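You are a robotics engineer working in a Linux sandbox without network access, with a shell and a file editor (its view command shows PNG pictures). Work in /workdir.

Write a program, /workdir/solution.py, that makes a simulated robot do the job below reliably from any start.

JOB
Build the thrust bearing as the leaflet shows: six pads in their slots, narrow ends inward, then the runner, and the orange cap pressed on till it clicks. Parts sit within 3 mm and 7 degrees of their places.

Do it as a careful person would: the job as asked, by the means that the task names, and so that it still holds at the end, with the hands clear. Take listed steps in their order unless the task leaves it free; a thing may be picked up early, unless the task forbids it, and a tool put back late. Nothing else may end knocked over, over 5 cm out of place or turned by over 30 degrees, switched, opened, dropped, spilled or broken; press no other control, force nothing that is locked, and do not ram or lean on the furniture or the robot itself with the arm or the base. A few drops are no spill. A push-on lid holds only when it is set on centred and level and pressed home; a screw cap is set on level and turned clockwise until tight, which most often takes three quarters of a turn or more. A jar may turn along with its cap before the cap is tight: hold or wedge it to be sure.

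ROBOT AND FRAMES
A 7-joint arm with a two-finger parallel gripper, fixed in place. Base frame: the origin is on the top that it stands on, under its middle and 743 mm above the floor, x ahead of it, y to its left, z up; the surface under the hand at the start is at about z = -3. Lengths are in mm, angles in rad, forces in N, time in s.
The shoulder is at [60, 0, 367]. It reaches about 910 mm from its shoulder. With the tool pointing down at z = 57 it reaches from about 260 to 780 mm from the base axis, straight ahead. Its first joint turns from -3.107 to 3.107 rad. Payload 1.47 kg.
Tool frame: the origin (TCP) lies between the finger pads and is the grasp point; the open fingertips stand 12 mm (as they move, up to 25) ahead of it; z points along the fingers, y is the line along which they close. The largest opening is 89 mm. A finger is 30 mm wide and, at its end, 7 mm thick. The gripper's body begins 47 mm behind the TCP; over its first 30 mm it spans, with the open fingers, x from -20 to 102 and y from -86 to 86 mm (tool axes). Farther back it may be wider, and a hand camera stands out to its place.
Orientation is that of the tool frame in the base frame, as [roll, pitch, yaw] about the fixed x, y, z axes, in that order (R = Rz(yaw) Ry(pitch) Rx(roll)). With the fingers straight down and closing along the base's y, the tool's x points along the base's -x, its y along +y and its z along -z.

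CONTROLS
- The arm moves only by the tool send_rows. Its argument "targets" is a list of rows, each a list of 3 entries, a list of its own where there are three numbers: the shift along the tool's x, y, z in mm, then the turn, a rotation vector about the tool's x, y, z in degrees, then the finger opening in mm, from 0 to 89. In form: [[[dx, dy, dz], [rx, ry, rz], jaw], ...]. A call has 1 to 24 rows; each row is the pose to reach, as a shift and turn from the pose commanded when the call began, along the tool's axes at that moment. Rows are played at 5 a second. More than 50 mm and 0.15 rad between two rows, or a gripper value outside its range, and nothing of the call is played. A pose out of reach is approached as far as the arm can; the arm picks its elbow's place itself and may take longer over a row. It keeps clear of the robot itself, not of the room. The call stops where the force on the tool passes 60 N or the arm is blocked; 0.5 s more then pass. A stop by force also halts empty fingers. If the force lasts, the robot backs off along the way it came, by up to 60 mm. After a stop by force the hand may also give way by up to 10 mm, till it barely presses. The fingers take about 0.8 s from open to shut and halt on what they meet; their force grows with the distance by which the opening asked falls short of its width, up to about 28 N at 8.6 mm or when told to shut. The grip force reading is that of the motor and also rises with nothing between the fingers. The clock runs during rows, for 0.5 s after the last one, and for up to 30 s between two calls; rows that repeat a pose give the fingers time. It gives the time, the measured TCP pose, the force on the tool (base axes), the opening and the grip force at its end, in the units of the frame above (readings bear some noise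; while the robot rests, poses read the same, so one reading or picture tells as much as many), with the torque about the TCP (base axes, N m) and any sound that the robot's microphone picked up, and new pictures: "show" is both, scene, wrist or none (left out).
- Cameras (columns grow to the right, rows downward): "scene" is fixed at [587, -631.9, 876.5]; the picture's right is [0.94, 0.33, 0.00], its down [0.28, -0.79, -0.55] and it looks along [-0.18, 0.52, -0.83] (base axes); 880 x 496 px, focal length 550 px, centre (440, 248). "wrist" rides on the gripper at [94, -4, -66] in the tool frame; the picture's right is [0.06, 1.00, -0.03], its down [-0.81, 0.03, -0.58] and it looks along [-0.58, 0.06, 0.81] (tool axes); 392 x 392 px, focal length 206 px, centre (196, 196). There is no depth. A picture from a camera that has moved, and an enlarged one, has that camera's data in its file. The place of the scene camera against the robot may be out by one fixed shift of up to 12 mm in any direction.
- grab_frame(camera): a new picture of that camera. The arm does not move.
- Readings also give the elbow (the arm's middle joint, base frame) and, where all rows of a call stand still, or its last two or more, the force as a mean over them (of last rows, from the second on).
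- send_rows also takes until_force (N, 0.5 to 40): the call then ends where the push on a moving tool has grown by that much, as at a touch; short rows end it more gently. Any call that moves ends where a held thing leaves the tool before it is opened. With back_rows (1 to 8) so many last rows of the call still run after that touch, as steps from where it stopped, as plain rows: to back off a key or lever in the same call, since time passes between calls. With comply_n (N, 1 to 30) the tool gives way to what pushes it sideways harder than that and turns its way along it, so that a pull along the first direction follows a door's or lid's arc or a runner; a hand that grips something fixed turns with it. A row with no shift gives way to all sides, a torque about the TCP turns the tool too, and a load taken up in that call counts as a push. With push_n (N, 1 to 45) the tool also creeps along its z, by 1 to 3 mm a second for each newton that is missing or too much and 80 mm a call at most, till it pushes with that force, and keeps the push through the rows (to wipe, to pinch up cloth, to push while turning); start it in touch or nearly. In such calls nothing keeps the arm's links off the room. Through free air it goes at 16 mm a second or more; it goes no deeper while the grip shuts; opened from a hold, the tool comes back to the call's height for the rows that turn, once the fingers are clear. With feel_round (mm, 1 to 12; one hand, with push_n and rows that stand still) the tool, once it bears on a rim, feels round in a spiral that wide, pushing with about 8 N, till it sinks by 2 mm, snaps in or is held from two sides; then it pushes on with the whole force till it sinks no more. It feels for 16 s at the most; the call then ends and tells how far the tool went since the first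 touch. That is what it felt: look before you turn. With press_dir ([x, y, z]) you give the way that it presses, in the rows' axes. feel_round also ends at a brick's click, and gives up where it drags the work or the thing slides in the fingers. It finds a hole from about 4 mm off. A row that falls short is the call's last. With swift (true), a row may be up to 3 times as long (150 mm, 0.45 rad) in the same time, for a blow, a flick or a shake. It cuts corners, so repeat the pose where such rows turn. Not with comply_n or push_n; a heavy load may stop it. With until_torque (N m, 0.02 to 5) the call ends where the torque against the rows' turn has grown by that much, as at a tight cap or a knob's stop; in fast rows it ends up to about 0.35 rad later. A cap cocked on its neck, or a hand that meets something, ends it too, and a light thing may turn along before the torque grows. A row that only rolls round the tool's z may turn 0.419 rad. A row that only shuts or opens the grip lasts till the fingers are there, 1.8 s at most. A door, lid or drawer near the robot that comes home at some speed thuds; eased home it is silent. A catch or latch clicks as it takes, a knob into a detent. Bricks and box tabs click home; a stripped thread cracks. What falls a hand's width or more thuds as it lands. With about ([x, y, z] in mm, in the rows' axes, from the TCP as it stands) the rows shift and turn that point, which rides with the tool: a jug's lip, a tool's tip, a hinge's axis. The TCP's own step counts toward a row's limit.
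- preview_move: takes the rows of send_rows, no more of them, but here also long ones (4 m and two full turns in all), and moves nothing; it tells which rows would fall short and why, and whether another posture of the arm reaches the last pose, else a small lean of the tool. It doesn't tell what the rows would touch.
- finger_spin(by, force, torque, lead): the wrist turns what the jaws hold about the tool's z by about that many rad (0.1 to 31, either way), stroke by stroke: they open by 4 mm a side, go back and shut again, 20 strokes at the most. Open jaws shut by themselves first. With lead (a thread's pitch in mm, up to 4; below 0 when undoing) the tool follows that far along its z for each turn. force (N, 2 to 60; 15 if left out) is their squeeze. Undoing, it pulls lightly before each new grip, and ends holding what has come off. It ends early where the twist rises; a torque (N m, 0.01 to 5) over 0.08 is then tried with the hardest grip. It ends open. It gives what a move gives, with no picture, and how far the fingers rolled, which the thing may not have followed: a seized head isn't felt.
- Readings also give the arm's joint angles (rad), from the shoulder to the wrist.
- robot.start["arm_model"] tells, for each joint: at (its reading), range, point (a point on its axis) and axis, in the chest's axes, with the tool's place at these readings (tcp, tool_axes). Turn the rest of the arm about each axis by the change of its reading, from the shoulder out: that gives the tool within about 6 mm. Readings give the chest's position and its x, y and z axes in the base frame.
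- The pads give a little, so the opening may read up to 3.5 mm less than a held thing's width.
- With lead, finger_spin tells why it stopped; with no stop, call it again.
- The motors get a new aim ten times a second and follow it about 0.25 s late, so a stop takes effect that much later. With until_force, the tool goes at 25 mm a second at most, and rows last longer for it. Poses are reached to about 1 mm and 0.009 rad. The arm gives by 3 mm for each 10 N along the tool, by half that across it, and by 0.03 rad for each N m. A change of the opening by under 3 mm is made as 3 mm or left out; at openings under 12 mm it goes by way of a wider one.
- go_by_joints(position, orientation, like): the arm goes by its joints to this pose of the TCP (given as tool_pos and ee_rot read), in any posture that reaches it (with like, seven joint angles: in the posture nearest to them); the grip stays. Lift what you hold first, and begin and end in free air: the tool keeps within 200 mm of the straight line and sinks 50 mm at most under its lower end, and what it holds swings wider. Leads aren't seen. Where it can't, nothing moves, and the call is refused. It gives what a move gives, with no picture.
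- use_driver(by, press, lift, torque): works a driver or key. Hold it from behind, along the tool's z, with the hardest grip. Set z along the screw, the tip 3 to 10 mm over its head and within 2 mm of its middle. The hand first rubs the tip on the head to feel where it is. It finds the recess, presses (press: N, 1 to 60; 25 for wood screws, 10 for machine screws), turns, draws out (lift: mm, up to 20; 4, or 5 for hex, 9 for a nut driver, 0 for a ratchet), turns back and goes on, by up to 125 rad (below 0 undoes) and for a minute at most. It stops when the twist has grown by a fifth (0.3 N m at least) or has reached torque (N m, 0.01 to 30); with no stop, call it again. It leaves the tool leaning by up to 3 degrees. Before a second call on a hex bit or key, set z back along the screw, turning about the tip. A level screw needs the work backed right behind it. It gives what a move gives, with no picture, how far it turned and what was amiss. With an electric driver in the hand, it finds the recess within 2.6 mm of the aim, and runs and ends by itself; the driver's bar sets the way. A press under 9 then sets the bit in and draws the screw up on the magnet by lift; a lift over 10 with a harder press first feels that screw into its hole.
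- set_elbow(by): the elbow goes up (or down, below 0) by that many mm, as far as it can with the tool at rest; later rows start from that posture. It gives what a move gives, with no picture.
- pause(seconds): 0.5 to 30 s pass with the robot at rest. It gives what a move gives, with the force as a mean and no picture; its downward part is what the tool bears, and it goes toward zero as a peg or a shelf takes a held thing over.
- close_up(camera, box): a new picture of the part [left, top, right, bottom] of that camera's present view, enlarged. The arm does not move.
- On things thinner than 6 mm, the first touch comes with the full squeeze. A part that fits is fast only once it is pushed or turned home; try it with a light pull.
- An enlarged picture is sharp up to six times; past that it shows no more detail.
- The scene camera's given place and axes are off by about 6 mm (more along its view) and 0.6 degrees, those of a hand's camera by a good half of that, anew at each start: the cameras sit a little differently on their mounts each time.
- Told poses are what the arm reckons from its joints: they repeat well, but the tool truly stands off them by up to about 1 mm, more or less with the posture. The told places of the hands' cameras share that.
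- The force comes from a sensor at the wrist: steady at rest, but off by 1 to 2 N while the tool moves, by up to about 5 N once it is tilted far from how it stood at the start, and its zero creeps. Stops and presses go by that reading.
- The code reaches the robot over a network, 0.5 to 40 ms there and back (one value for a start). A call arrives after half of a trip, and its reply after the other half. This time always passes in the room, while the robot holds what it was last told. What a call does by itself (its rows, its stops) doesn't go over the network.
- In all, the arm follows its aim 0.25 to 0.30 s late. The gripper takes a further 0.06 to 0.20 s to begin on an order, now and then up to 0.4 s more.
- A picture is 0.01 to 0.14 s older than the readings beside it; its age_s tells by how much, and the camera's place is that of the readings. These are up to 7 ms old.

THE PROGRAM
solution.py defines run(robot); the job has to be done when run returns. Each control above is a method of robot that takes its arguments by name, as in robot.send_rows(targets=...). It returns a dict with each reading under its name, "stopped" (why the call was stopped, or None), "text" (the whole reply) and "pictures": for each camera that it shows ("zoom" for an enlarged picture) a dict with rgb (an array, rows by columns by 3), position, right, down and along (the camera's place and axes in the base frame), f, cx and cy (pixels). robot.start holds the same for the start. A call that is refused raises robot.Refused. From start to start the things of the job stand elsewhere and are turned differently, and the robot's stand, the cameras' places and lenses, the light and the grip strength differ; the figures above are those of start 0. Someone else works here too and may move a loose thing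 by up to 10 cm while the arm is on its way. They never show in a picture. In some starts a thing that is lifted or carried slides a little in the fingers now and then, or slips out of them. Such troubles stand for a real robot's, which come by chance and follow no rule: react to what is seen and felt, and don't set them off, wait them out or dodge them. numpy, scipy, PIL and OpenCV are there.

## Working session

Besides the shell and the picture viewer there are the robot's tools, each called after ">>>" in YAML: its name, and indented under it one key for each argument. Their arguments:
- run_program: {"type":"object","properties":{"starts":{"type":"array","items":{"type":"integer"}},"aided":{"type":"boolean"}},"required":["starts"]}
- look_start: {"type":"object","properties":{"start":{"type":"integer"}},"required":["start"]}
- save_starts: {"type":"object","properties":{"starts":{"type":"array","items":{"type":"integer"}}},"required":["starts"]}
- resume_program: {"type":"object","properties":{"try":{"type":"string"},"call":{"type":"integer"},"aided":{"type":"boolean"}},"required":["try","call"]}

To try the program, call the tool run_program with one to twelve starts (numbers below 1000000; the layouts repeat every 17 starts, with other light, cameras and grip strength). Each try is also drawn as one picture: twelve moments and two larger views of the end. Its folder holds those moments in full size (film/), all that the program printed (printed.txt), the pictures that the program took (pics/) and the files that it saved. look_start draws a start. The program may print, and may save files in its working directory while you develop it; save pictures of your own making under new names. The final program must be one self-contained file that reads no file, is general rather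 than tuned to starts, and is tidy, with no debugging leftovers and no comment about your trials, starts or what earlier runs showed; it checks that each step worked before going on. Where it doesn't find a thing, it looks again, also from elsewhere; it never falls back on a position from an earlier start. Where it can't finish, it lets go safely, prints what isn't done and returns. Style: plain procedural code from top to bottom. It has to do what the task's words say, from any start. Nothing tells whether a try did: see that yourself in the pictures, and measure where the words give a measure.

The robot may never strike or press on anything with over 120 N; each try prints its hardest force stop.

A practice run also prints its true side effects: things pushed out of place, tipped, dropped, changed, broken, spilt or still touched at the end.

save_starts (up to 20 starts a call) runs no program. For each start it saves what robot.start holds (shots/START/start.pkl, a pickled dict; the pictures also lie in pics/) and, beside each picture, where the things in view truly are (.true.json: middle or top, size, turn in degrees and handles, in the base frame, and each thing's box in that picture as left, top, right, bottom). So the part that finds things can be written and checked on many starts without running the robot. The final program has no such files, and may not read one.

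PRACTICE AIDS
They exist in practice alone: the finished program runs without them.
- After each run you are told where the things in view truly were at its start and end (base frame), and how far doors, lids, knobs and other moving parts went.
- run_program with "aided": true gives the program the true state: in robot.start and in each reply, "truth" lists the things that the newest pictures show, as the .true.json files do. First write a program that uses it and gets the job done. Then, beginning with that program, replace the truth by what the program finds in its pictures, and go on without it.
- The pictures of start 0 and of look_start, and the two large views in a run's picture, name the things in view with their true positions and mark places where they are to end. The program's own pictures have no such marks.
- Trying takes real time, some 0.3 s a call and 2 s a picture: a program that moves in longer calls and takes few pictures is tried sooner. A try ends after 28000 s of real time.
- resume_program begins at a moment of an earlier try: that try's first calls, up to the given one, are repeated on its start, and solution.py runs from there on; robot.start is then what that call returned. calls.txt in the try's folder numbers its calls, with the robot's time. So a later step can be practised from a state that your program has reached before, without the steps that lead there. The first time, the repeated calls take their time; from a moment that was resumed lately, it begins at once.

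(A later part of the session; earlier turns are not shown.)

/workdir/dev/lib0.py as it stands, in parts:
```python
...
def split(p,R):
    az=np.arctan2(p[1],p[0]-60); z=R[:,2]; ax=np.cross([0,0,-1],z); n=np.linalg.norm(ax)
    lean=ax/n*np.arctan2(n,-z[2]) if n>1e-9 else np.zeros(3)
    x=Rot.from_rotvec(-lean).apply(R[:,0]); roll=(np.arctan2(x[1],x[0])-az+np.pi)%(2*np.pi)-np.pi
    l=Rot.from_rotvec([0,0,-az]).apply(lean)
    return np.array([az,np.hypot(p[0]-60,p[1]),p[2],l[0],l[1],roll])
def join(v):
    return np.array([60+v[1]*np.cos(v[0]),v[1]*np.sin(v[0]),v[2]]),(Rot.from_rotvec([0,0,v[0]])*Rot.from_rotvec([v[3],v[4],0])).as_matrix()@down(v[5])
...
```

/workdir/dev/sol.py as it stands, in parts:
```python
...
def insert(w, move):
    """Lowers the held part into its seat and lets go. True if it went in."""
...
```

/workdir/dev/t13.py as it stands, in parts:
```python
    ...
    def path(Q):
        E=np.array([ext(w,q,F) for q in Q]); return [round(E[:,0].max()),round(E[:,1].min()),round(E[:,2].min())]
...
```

```bash
cd /workdir && cat > /tmp/chk.py <<'E'
import numpy as np
D={2000:((435,-57,-25),[(471,-73,-25),(439,-96,-85),(403,-79,-145)],(435,-57),(435,-57)),
2001:((446,259,81),[(409,245,-159),(440,219,-99),(477,234,-39),(483,274,21),(415,285,142)],(446,260),(446,259)),
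2002:((227,-436,40),[(234,-475,-80),(257,-411,39),(264,-450,-21),(221,-398,99)],(227,-436),(227,-436)),
2003:((480,-199,172),[(456,-230,-128),(504,-167,52),(519,-204,-7),(441,-193,172),(465,-162,112)],(480,-199),(480,-199)),
2004:((515,-202,178),[(496,-166,118),(556,-203,-2),(493,-237,-122),(536,-168,58),(534,-238,-62)],(515,-202),(515,-202)),
2005:((505,193,-13),[(544,184,-13),(516,155,-70),(466,203,167),(493,232,107),(477,164,-132)],(504,193),(505,193)),
2006:((438,-165,-48),[(424,-206,-108),(467,-198,-49)],(438,-165),(438,-165)),
2007:((461,-267,-55),[(439,-236,125),(445,-302,-115),(483,-299,-55),(423,-271,-175)],(461,-267),(461,-267)),
2008:((452,227,0),[(473,191,-60),(472,263,60),(493,227,0)],(452,227),(452,227)),
2009:((518,-59,-37),[(478,-76,-157),(559,-42,23),(553,-86,-37),(513,-103,-97)],(519,-59),(518,-59)),
2010:((355,-410,99),[(385,-386,39),(350,-373,99),(391,-424,-21),(326,-435,-141),(362,-448,-81)],(355,-411),(355,-410)),
2011:((476,-140,174),[(499,-110,54),(461,-106,114),(492,-176,-66),(515,-145,-6)],(477,-140),(476,-140))}
for s,(c,p,r,k) in D.items():
    p=np.array(p,float); d=p[:,:2]-c[:2]; R=np.hypot(*d.T); az=np.degrees(np.arctan2(d[:,1],d[:,0]))
    slot=c[2]+60*np.round((az-c[2])/60); e=d-R.mean()*np.c_[np.cos(np.radians(slot)),np.sin(np.radians(slot))]
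    print(s,len(p),'pad off %.1f mm %.0f deg'%(np.hypot(*e.T).max(),np.abs((p[:,2]-slot+180)%360-180).max()),'runner %.1f cap %.1f'%(np.hypot(r[0]-c[0],r[1]-c[1]),np.hypot(k[0]-c[0],k[1]-c[1])))
E
python3 /tmp/chk.py; ls runs/034_start2011 runs/034_start2011/film; tail -5 runs/034_start2011/calls.txt; cut -d' ' -f4- runs/034_start20*/calls.txt | sort | uniq -c; ls runs/034_start2011/pics | tail -4; cat runs/034_start2011/pics/$(ls runs/034_start2011/pics | grep json | tail -1)
```

```text
2000 3 pad off 0.8 mm 0 deg runner 0.0 cap 0.0
2001 5 pad off 0.8 mm 1 deg runner 1.0 cap 0.0
2002 4 pad off 1.0 mm 1 deg runner 0.0 cap 0.0
2003 5 pad off 0.9 mm 1 deg runner 0.0 cap 0.0
2004 5 pad off 0.8 mm 0 deg runner 0.0 cap 0.0
2005 5 pad off 1.0 mm 3 deg runner 1.0 cap 0.0
2006 2 pad off 0.7 mm 1 deg runner 0.0 cap 0.0
2007 4 pad off 0.7 mm 0 deg runner 0.0 cap 0.0
2008 3 pad off 0.7 mm 0 deg runner 0.0 cap 0.0
2009 4 pad off 0.6 mm 0 deg runner 1.0 cap 0.0
2010 5 pad off 1.3 mm 0 deg runner 1.0 cap 0.0
2011 4 pad off 1.3 mm 0 deg runner 1.0 cap 0.0
runs/034_start2011:
calls.txt
film
film.png
pics
printed.txt
solution.py

runs/034_start2011/film:
00_0s.png
01_25s.png
02_51s.png
03_89s.png
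04_115s.png
05_151s.png
06_190s.png
07_247s.png
08_308s.png
09_465s.png
10_578s.png
11_708s.png
452 699.2 s go_by_joints
453 700.2 s pause
454 700.3 s close_up
455 707.3 s go_by_joints
456 708.3 s pause
   1589 close_up
   1258 go_by_joints
    213 grab_frame
   1261 pause
   2287 send_rows
498_zoom.json
498_zoom.png
501_zoom.json
501_zoom.png
{"position": [581.2, -191.2, 215.9], "right": [-0.5017, -0.8649, 0.0121], "down": [-0.7085, 0.4189, 0.568], "along": [-0.4964, 0.2763, -0.8229], "f": 544.2, "cx": 176.7, "cy": 210.8, "age_s": 0.1}
```

View /workdir/runs/034_start2011/film.png

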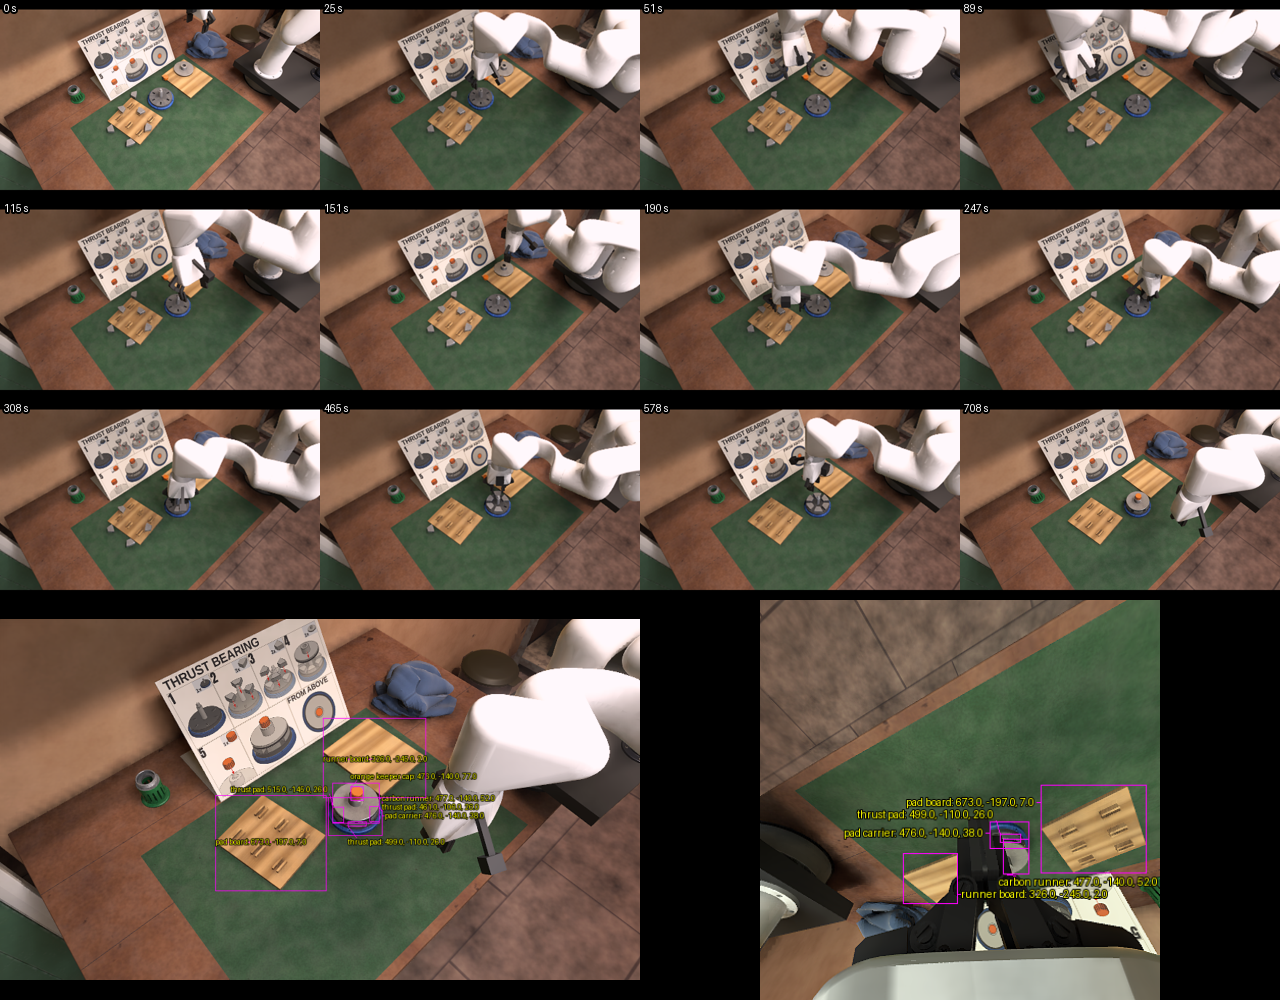

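```bash
cd /workdir && export OMP_NUM_THREADS=1 OPENBLAS_NUM_THREADS=1; cat > dev/t16.py <<'E'
import sys,glob,json,numpy as np
from PIL import Image, ImageDraw
def pics(run):
    calls=[l.split() for l in open(f'runs/{run}/calls.txt')]
    cs=[(int(c[0]),float(c[1]),c[3]) for c in calls if c[3] in('close_up','grab_frame')]
    fs=sorted([f for f in glob.glob(f'runs/{run}/pics/*.png') if '/000_' not in f],key=lambda p:int(p.split('/')[-1].split('_')[0]))
    assert len(cs)==len(fs),(run,len(cs),len(fs))
    return [(*c,f) for c,f in zip(cs,fs)]
def sheet(items,out,n=6,s=200):
    W=Image.new('RGB',(n*s,((len(items)-1)//n+1)*s))
    for i,(t,f) in enumerate(items):
        im=Image.open(f).convert('RGB').resize((s,s)); ImageDraw.Draw(im).text((3,3),str(t),fill=(255,255,0),font_size=14,stroke_width=2,stroke_fill=0); W.paste(im,((i%n)*s,(i//n)*s))
    W.save(out)
if __name__=='__main__':
    for d in sorted(glob.glob(f'runs/{sys.argv[1]}_start*')):
        run=d.split('/')[1]; P=pics(run)
        g=[c for c,t,k,f in P if k=='grab_frame']; cl=[]
        for c in g:
            if cl and c-cl[-1][-1]<8: cl[-1].append(c)
            else: cl.append([c])
        print(run,[(c[0],len(c)) for c in cl],len(P))
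E
python3 dev/t16.py 034; grep -n "def survey" -A32 dev/src/60_survey.py | cut -d- -f2-; grep -n "def find_carrier" -A22 dev/src/60_survey.py | cut -d- -f2-
```

```text
034_start2000 [(7, 1), (35, 8), (306, 8)] 137
034_start2001 [(7, 1), (35, 8), (262, 8), (411, 8)] 180
034_start2002 [(12, 1), (40, 8), (350, 8)] 155
034_start2003 [(7, 1), (35, 8)] 127
034_start2004 [(12, 1), (40, 8)] 113
034_start2005 [(12, 1), (40, 8), (170, 8), (293, 8), (458, 8)] 184
034_start2006 [(12, 1), (40, 8), (230, 8), (296, 8), (440, 8), (616, 8)] 217
034_start2007 [(12, 1), (40, 8)] 120
034_start2008 [(12, 1), (40, 8)] 129
034_start2009 [(12, 1), (40, 8), (302, 8), (470, 8)] 184
034_start2010 [(7, 1), (35, 8)] 127
034_start2011 [(12, 1), (39, 1), (67, 8)] 129
217:def survey(w, kind):
    """Maps the bench and looks closely wherever a missing part, above all one of that kind, may lie."""
    views = overview(w, (0, 35, -35, 70, -70)[w['surveys'] % 5])
    w['surveys'] += 1
    if len(views) < 3:
        return
    if 'mat' not in w:
        map_bench(w, views)
    map_boards(w, views)
    find_carrier(w)
    for wanted in ('runner', 'cap', 'pad'):
        search(w, wanted, likely_spots(w, views, wanted, missing(w, wanted)))
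    for pose in [w['carrier']] + [part['pose'] for part in w['loose'] if part['kind'] == 'runner']:
        search_round(w, kind, pose[:3, 3])
    for spot in likely_spots(w, views, kind, 5 + 2 * w['setbacks']):
        if missing(w, kind):
            search(w, kind, [spot])


def forget(w, part):
    w['loose'] = [other for other in w['loose'] if other is not part]


def look_again(w, part):
    """Finds a part anew near its last place; if it is not there, it counts as missing."""
    forget(w, part)
    search(w, part['kind'], [middle_of(w, part)])


def model(w, kind):
    """Makes a kind's shape; the carrier's takes in what is seated on it."""
    solids = solids_of(kind, w['scale'])
    for seat in w['seats'] if kind == 'carrier' else []:
257:def find_carrier(w):
    """Measures the carrier at its last place, or else wherever it now stands. Gives the views."""
    shape, old = w['shapes']['carrier'], w['carrier']
    filled = [seat['done'] for seat in w['seats'][:6]]
    alike = np.array([k * np.pi / 3 for k in range(6) if filled[k:] + filled[:k] == filled])
    for attempt in range(3):
        spot = (spot_carrier(w) if attempt else old[:3, 3]) + shape['middle']
        views = examine(w, [spot - 12 * UP], 78)[0]
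        level = old[2, 3] + shape['corners'][:, 2].min()
        pose = locate(views, shape, spun([old[:3, :3]], 4), spot, [level], span=24, tries=7)
        standing = pose is not None and abs(pose[2, 3] - old[2, 3]) < 3 and pose[2, 2] > 0.995
        if standing and support(views, shape, pose)[0] > 0.45:
            yaw = min(bearing(pose[:3, 0]) + alike, key=lambda a: abs(wrap(a - bearing(old[:3, 0]))))
            w['carrier'] = fit(views, shape, frame(turn(UP * yaw), [*pose[:2, 3], old[2, 3]]), hold=ON_BENCH)
            return views
    return []
```

```bash
cd /workdir && cat > /tmp/ev.py <<'E'
import sys; sys.path.insert(0,'dev')
from t16 import *
EV={2000:[306],2001:[262,411],2002:[350],2005:[170,293,458],2006:[230,296,440,616],2009:[302,470]}
items=[]
for s,cs in EV.items():
    run=f'034_start{s}'; P=pics(run); calls=[l.split() for l in open(f'runs/{run}/calls.txt')]
    for c in cs:
        i=[p[0] for p in P].index(c)
        print(s,c,''.join({'send_rows':'r','go_by_joints':'J','pause':'.','close_up':'C','grab_frame':'G'}[x[3]] for x in calls[c-28:c]))
        items+=[(f'{s} {P[j][0]}',P[j][3]) for j in (i-2,i-1,i+1,i+8)]
sheet(items,'/tmp/ev.png',8,190)
E
python3 /tmp/ev.py
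```

```text
2000 306 rJ.J.CJ.CJ.CrJ.CrCrrrrrrrJ.G
2001 262 rrrrCrJ.CrCrrrrrrrrrrJ.rrJ.G
2001 411 rrrrrrJ.rrJ.CrrrJ.rrrJ.rrJ.G
2002 350 CrCCrrrrrCrJ.J.CrCrrrrrrrJ.G
2005 170 .CCrCCrrrrrCrJ.CrCrrrrrrrJ.G
2005 293 CrrrrrCrJ.CrCrrrrrrrrJ.rrJ.G
2005 458 rrJ.CJ.CJ.CrJ.CrCrrrrrrrrJ.G
2006 230 rCCrrrrrCrJ.J.CrCrrrrrrrrJ.G
2006 296 CJ.CJ.CJ.CrJ.J.CrCrrrrrrrJ.G
2006 440 rJ.J.CJ.CJ.CrJ.CrCrrrrrrrJ.G
2006 616 J.CJ.CJ.CrJ.J.CrCrrrrrrrrJ.G
2009 302 .CJ.CrJ.CrCrrrrrrrrrrJ.rrJ.G
2009 470 rrrrrrJ.rrrrJ.rrrJ.rrJ.J.J.G
```

View /tmp/ev.png

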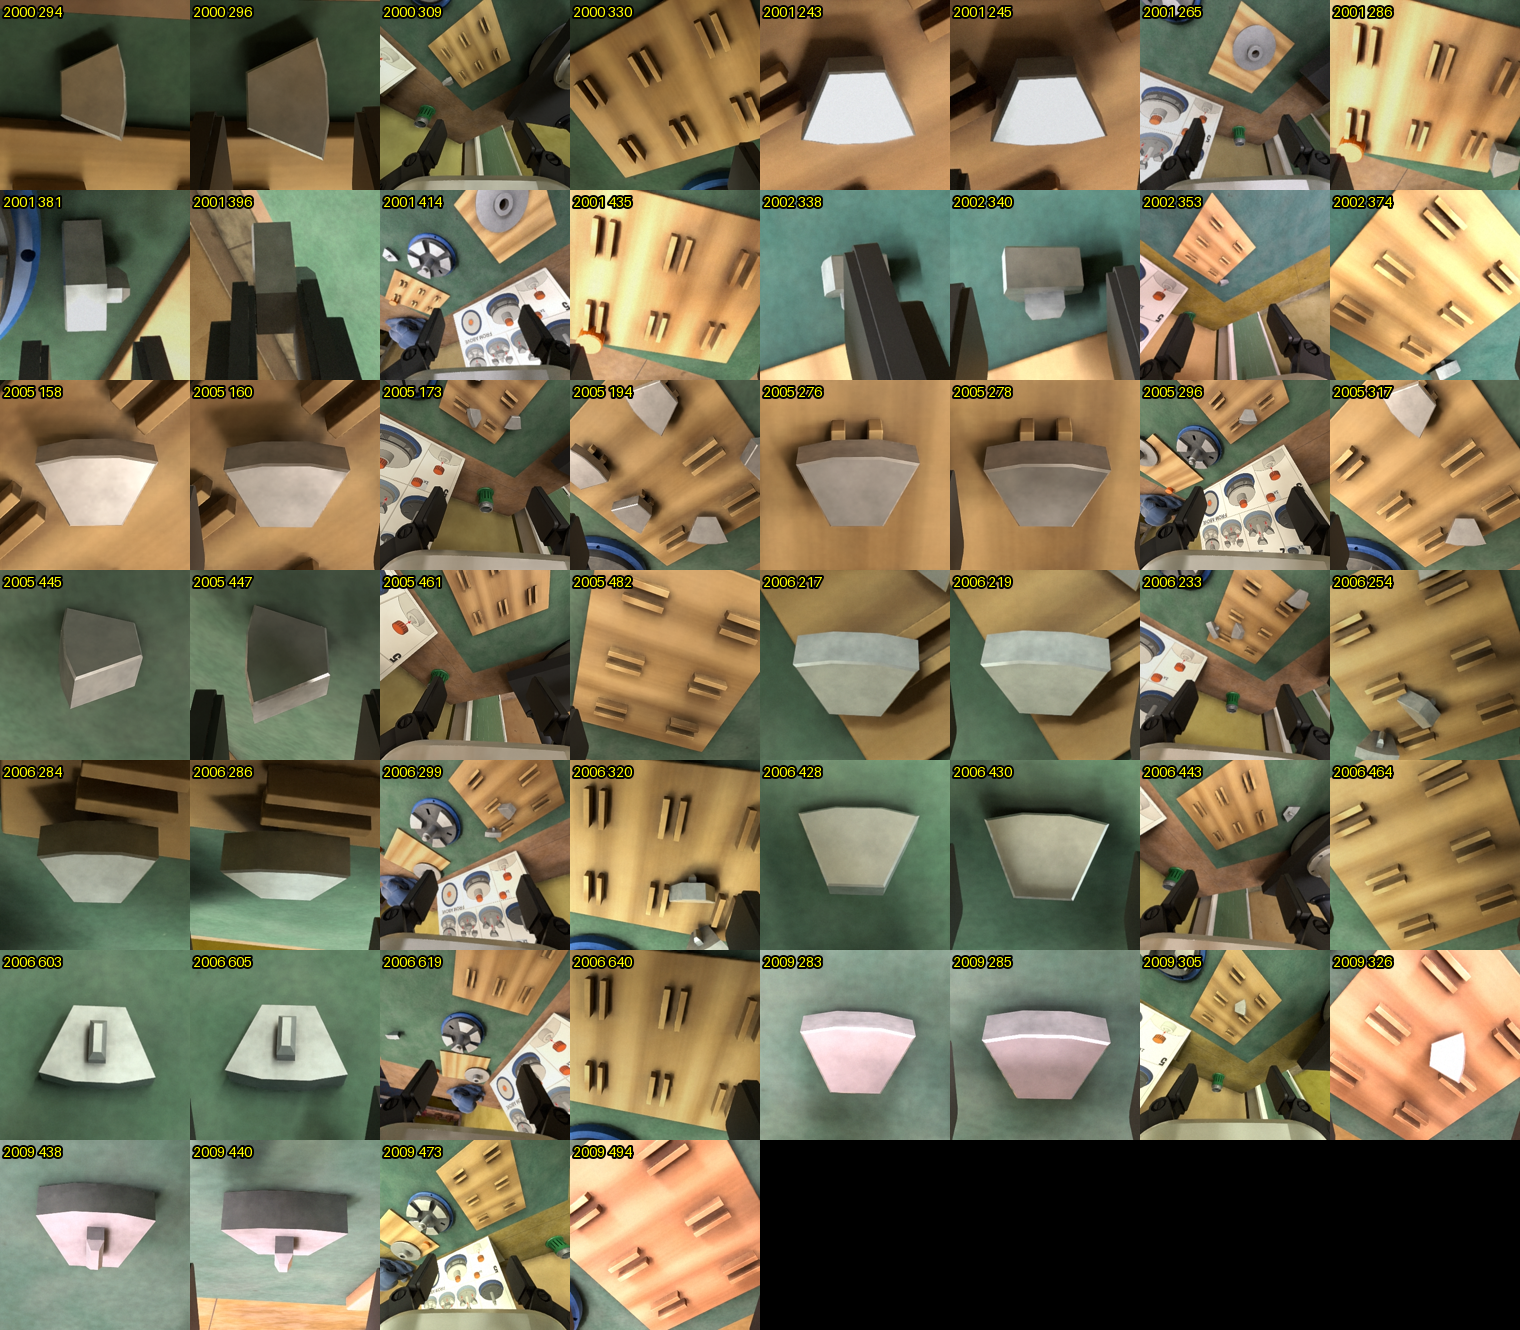

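```bash
cd /workdir && cat > /tmp/fin.py <<'E'
import sys; sys.path.insert(0,'dev')
from t16 import *
items=[]
for s in range(2000,2012):
    P=pics(f'034_start{s}')
    items+=[(f'{s} {P[j][0]}',P[j][3]) for j in (-24,-1)]
sheet(items,'/tmp/fin.png',6,260)
E
python3 /tmp/fin.py; cmp solution.py runs/034_start2000/solution.py && echo same
```

```text
same
```

View /tmp/fin.png

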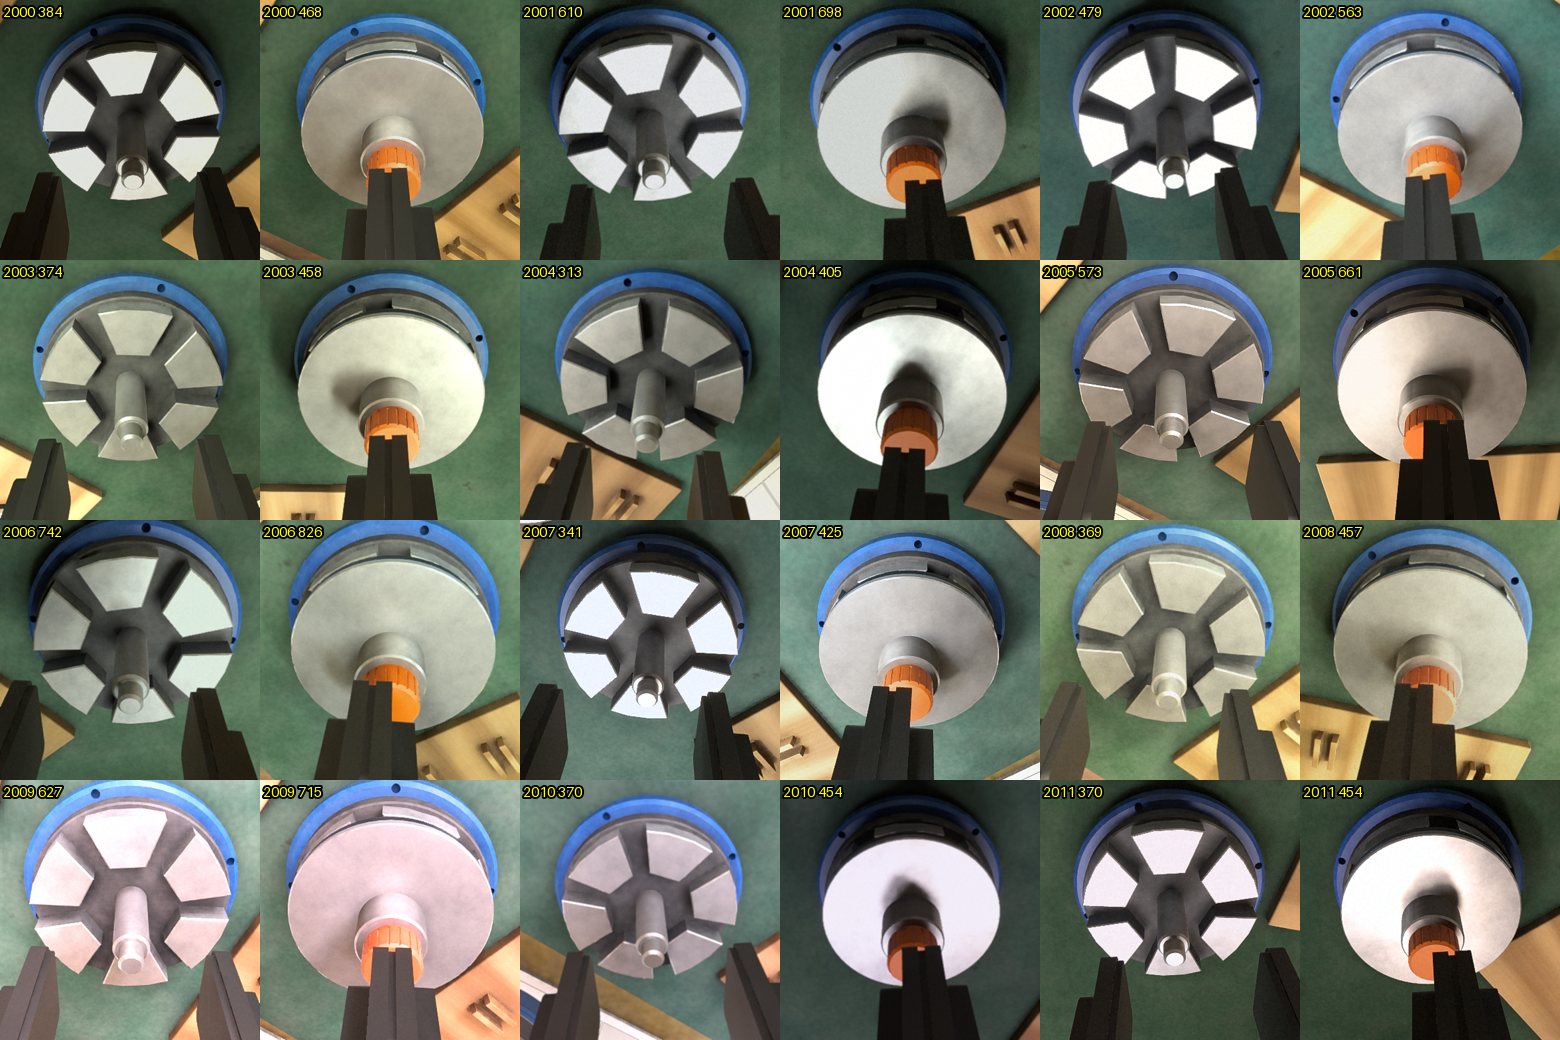

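```bash
cd /workdir && cat > /tmp/leaf.py <<'E'
import sys; sys.path.insert(0,'dev')
from t16 import *
W=Image.new('RGB',(4*400,3*260))
for i,s in enumerate(range(2000,2012)):
    im=Image.open(f'runs/034_start{s}/pics/000_scene.png').convert('RGB').crop((180,0,700,338)).resize((400,260),Image.LANCZOS)
    ImageDraw.Draw(im).text((3,3),str(s),fill=(255,255,0),font_size=14,stroke_width=2,stroke_fill=0); W.paste(im,((i%4)*400,(i//4)*260))
W.save('/tmp/leaf.png')
E
python3 /tmp/leaf.py; cmp solution.py runs/034_start2011/solution.py && echo same; grep -niE "debug|trial|earlier run|start [0-9]|TODO:|truth|\.true|open\(|imwrite|\.save|np\.load" solution.py; grep -n "^ *#" solution.py | cut -c1-120
```

```text
same
1777:    if todo:
23:# Nominal sizes. The carrier's origin is the middle of its slotted face; a pad's is
24:# the root of its tab, with x toward the wide end; the runner's and the cap's are
25:# the middles of their undersides.
37:# How far the fingers open beyond a part's width to take it and to let it go, and how far
38:# short of it they are told to shut; how far above its seat a part begins to enter.
43:# A pull (N) well over a part's weight, which means that it is caught on something.
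46:# Stiffness for fitting a thing that can only slide and turn on the bench.
50:# ---------------------------------------------------------------- geometry
112:# ---------------------------------------------------------------- shapes
113:# A convex solid is a stack of rings of corners; a shape is a set of such solids
114:# with sample points along their edges.
284:# ---------------------------------------------------------------- pictures
406:# ---------------------------------------------------------------- fitting edges
569:# ---------------------------------------------------------------- the arm
570:# A shelf may overhang the bench, so the elbow is kept level with the shoulder,
571:# on the side that faces away from the wall.
789:# ---------------------------------------------------------------- getting ready
956:# ---------------------------------------------------------------- finding things
1230:# ---------------------------------------------------------------- choosing grips
1462:# ---------------------------------------------------------------- handling
1682:# ---------------------------------------------------------------- the job
```

View /tmp/leaf.png

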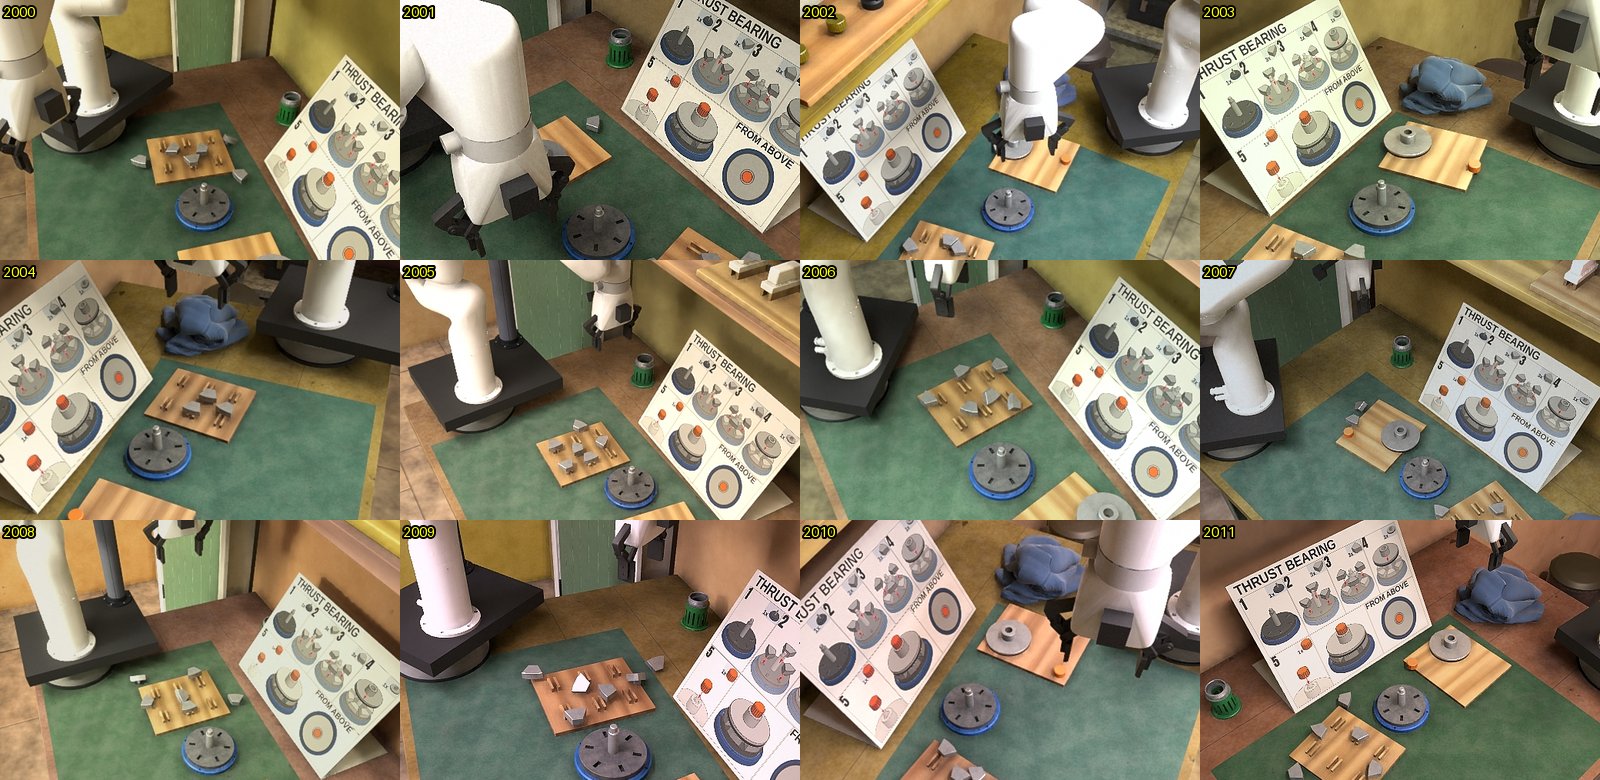

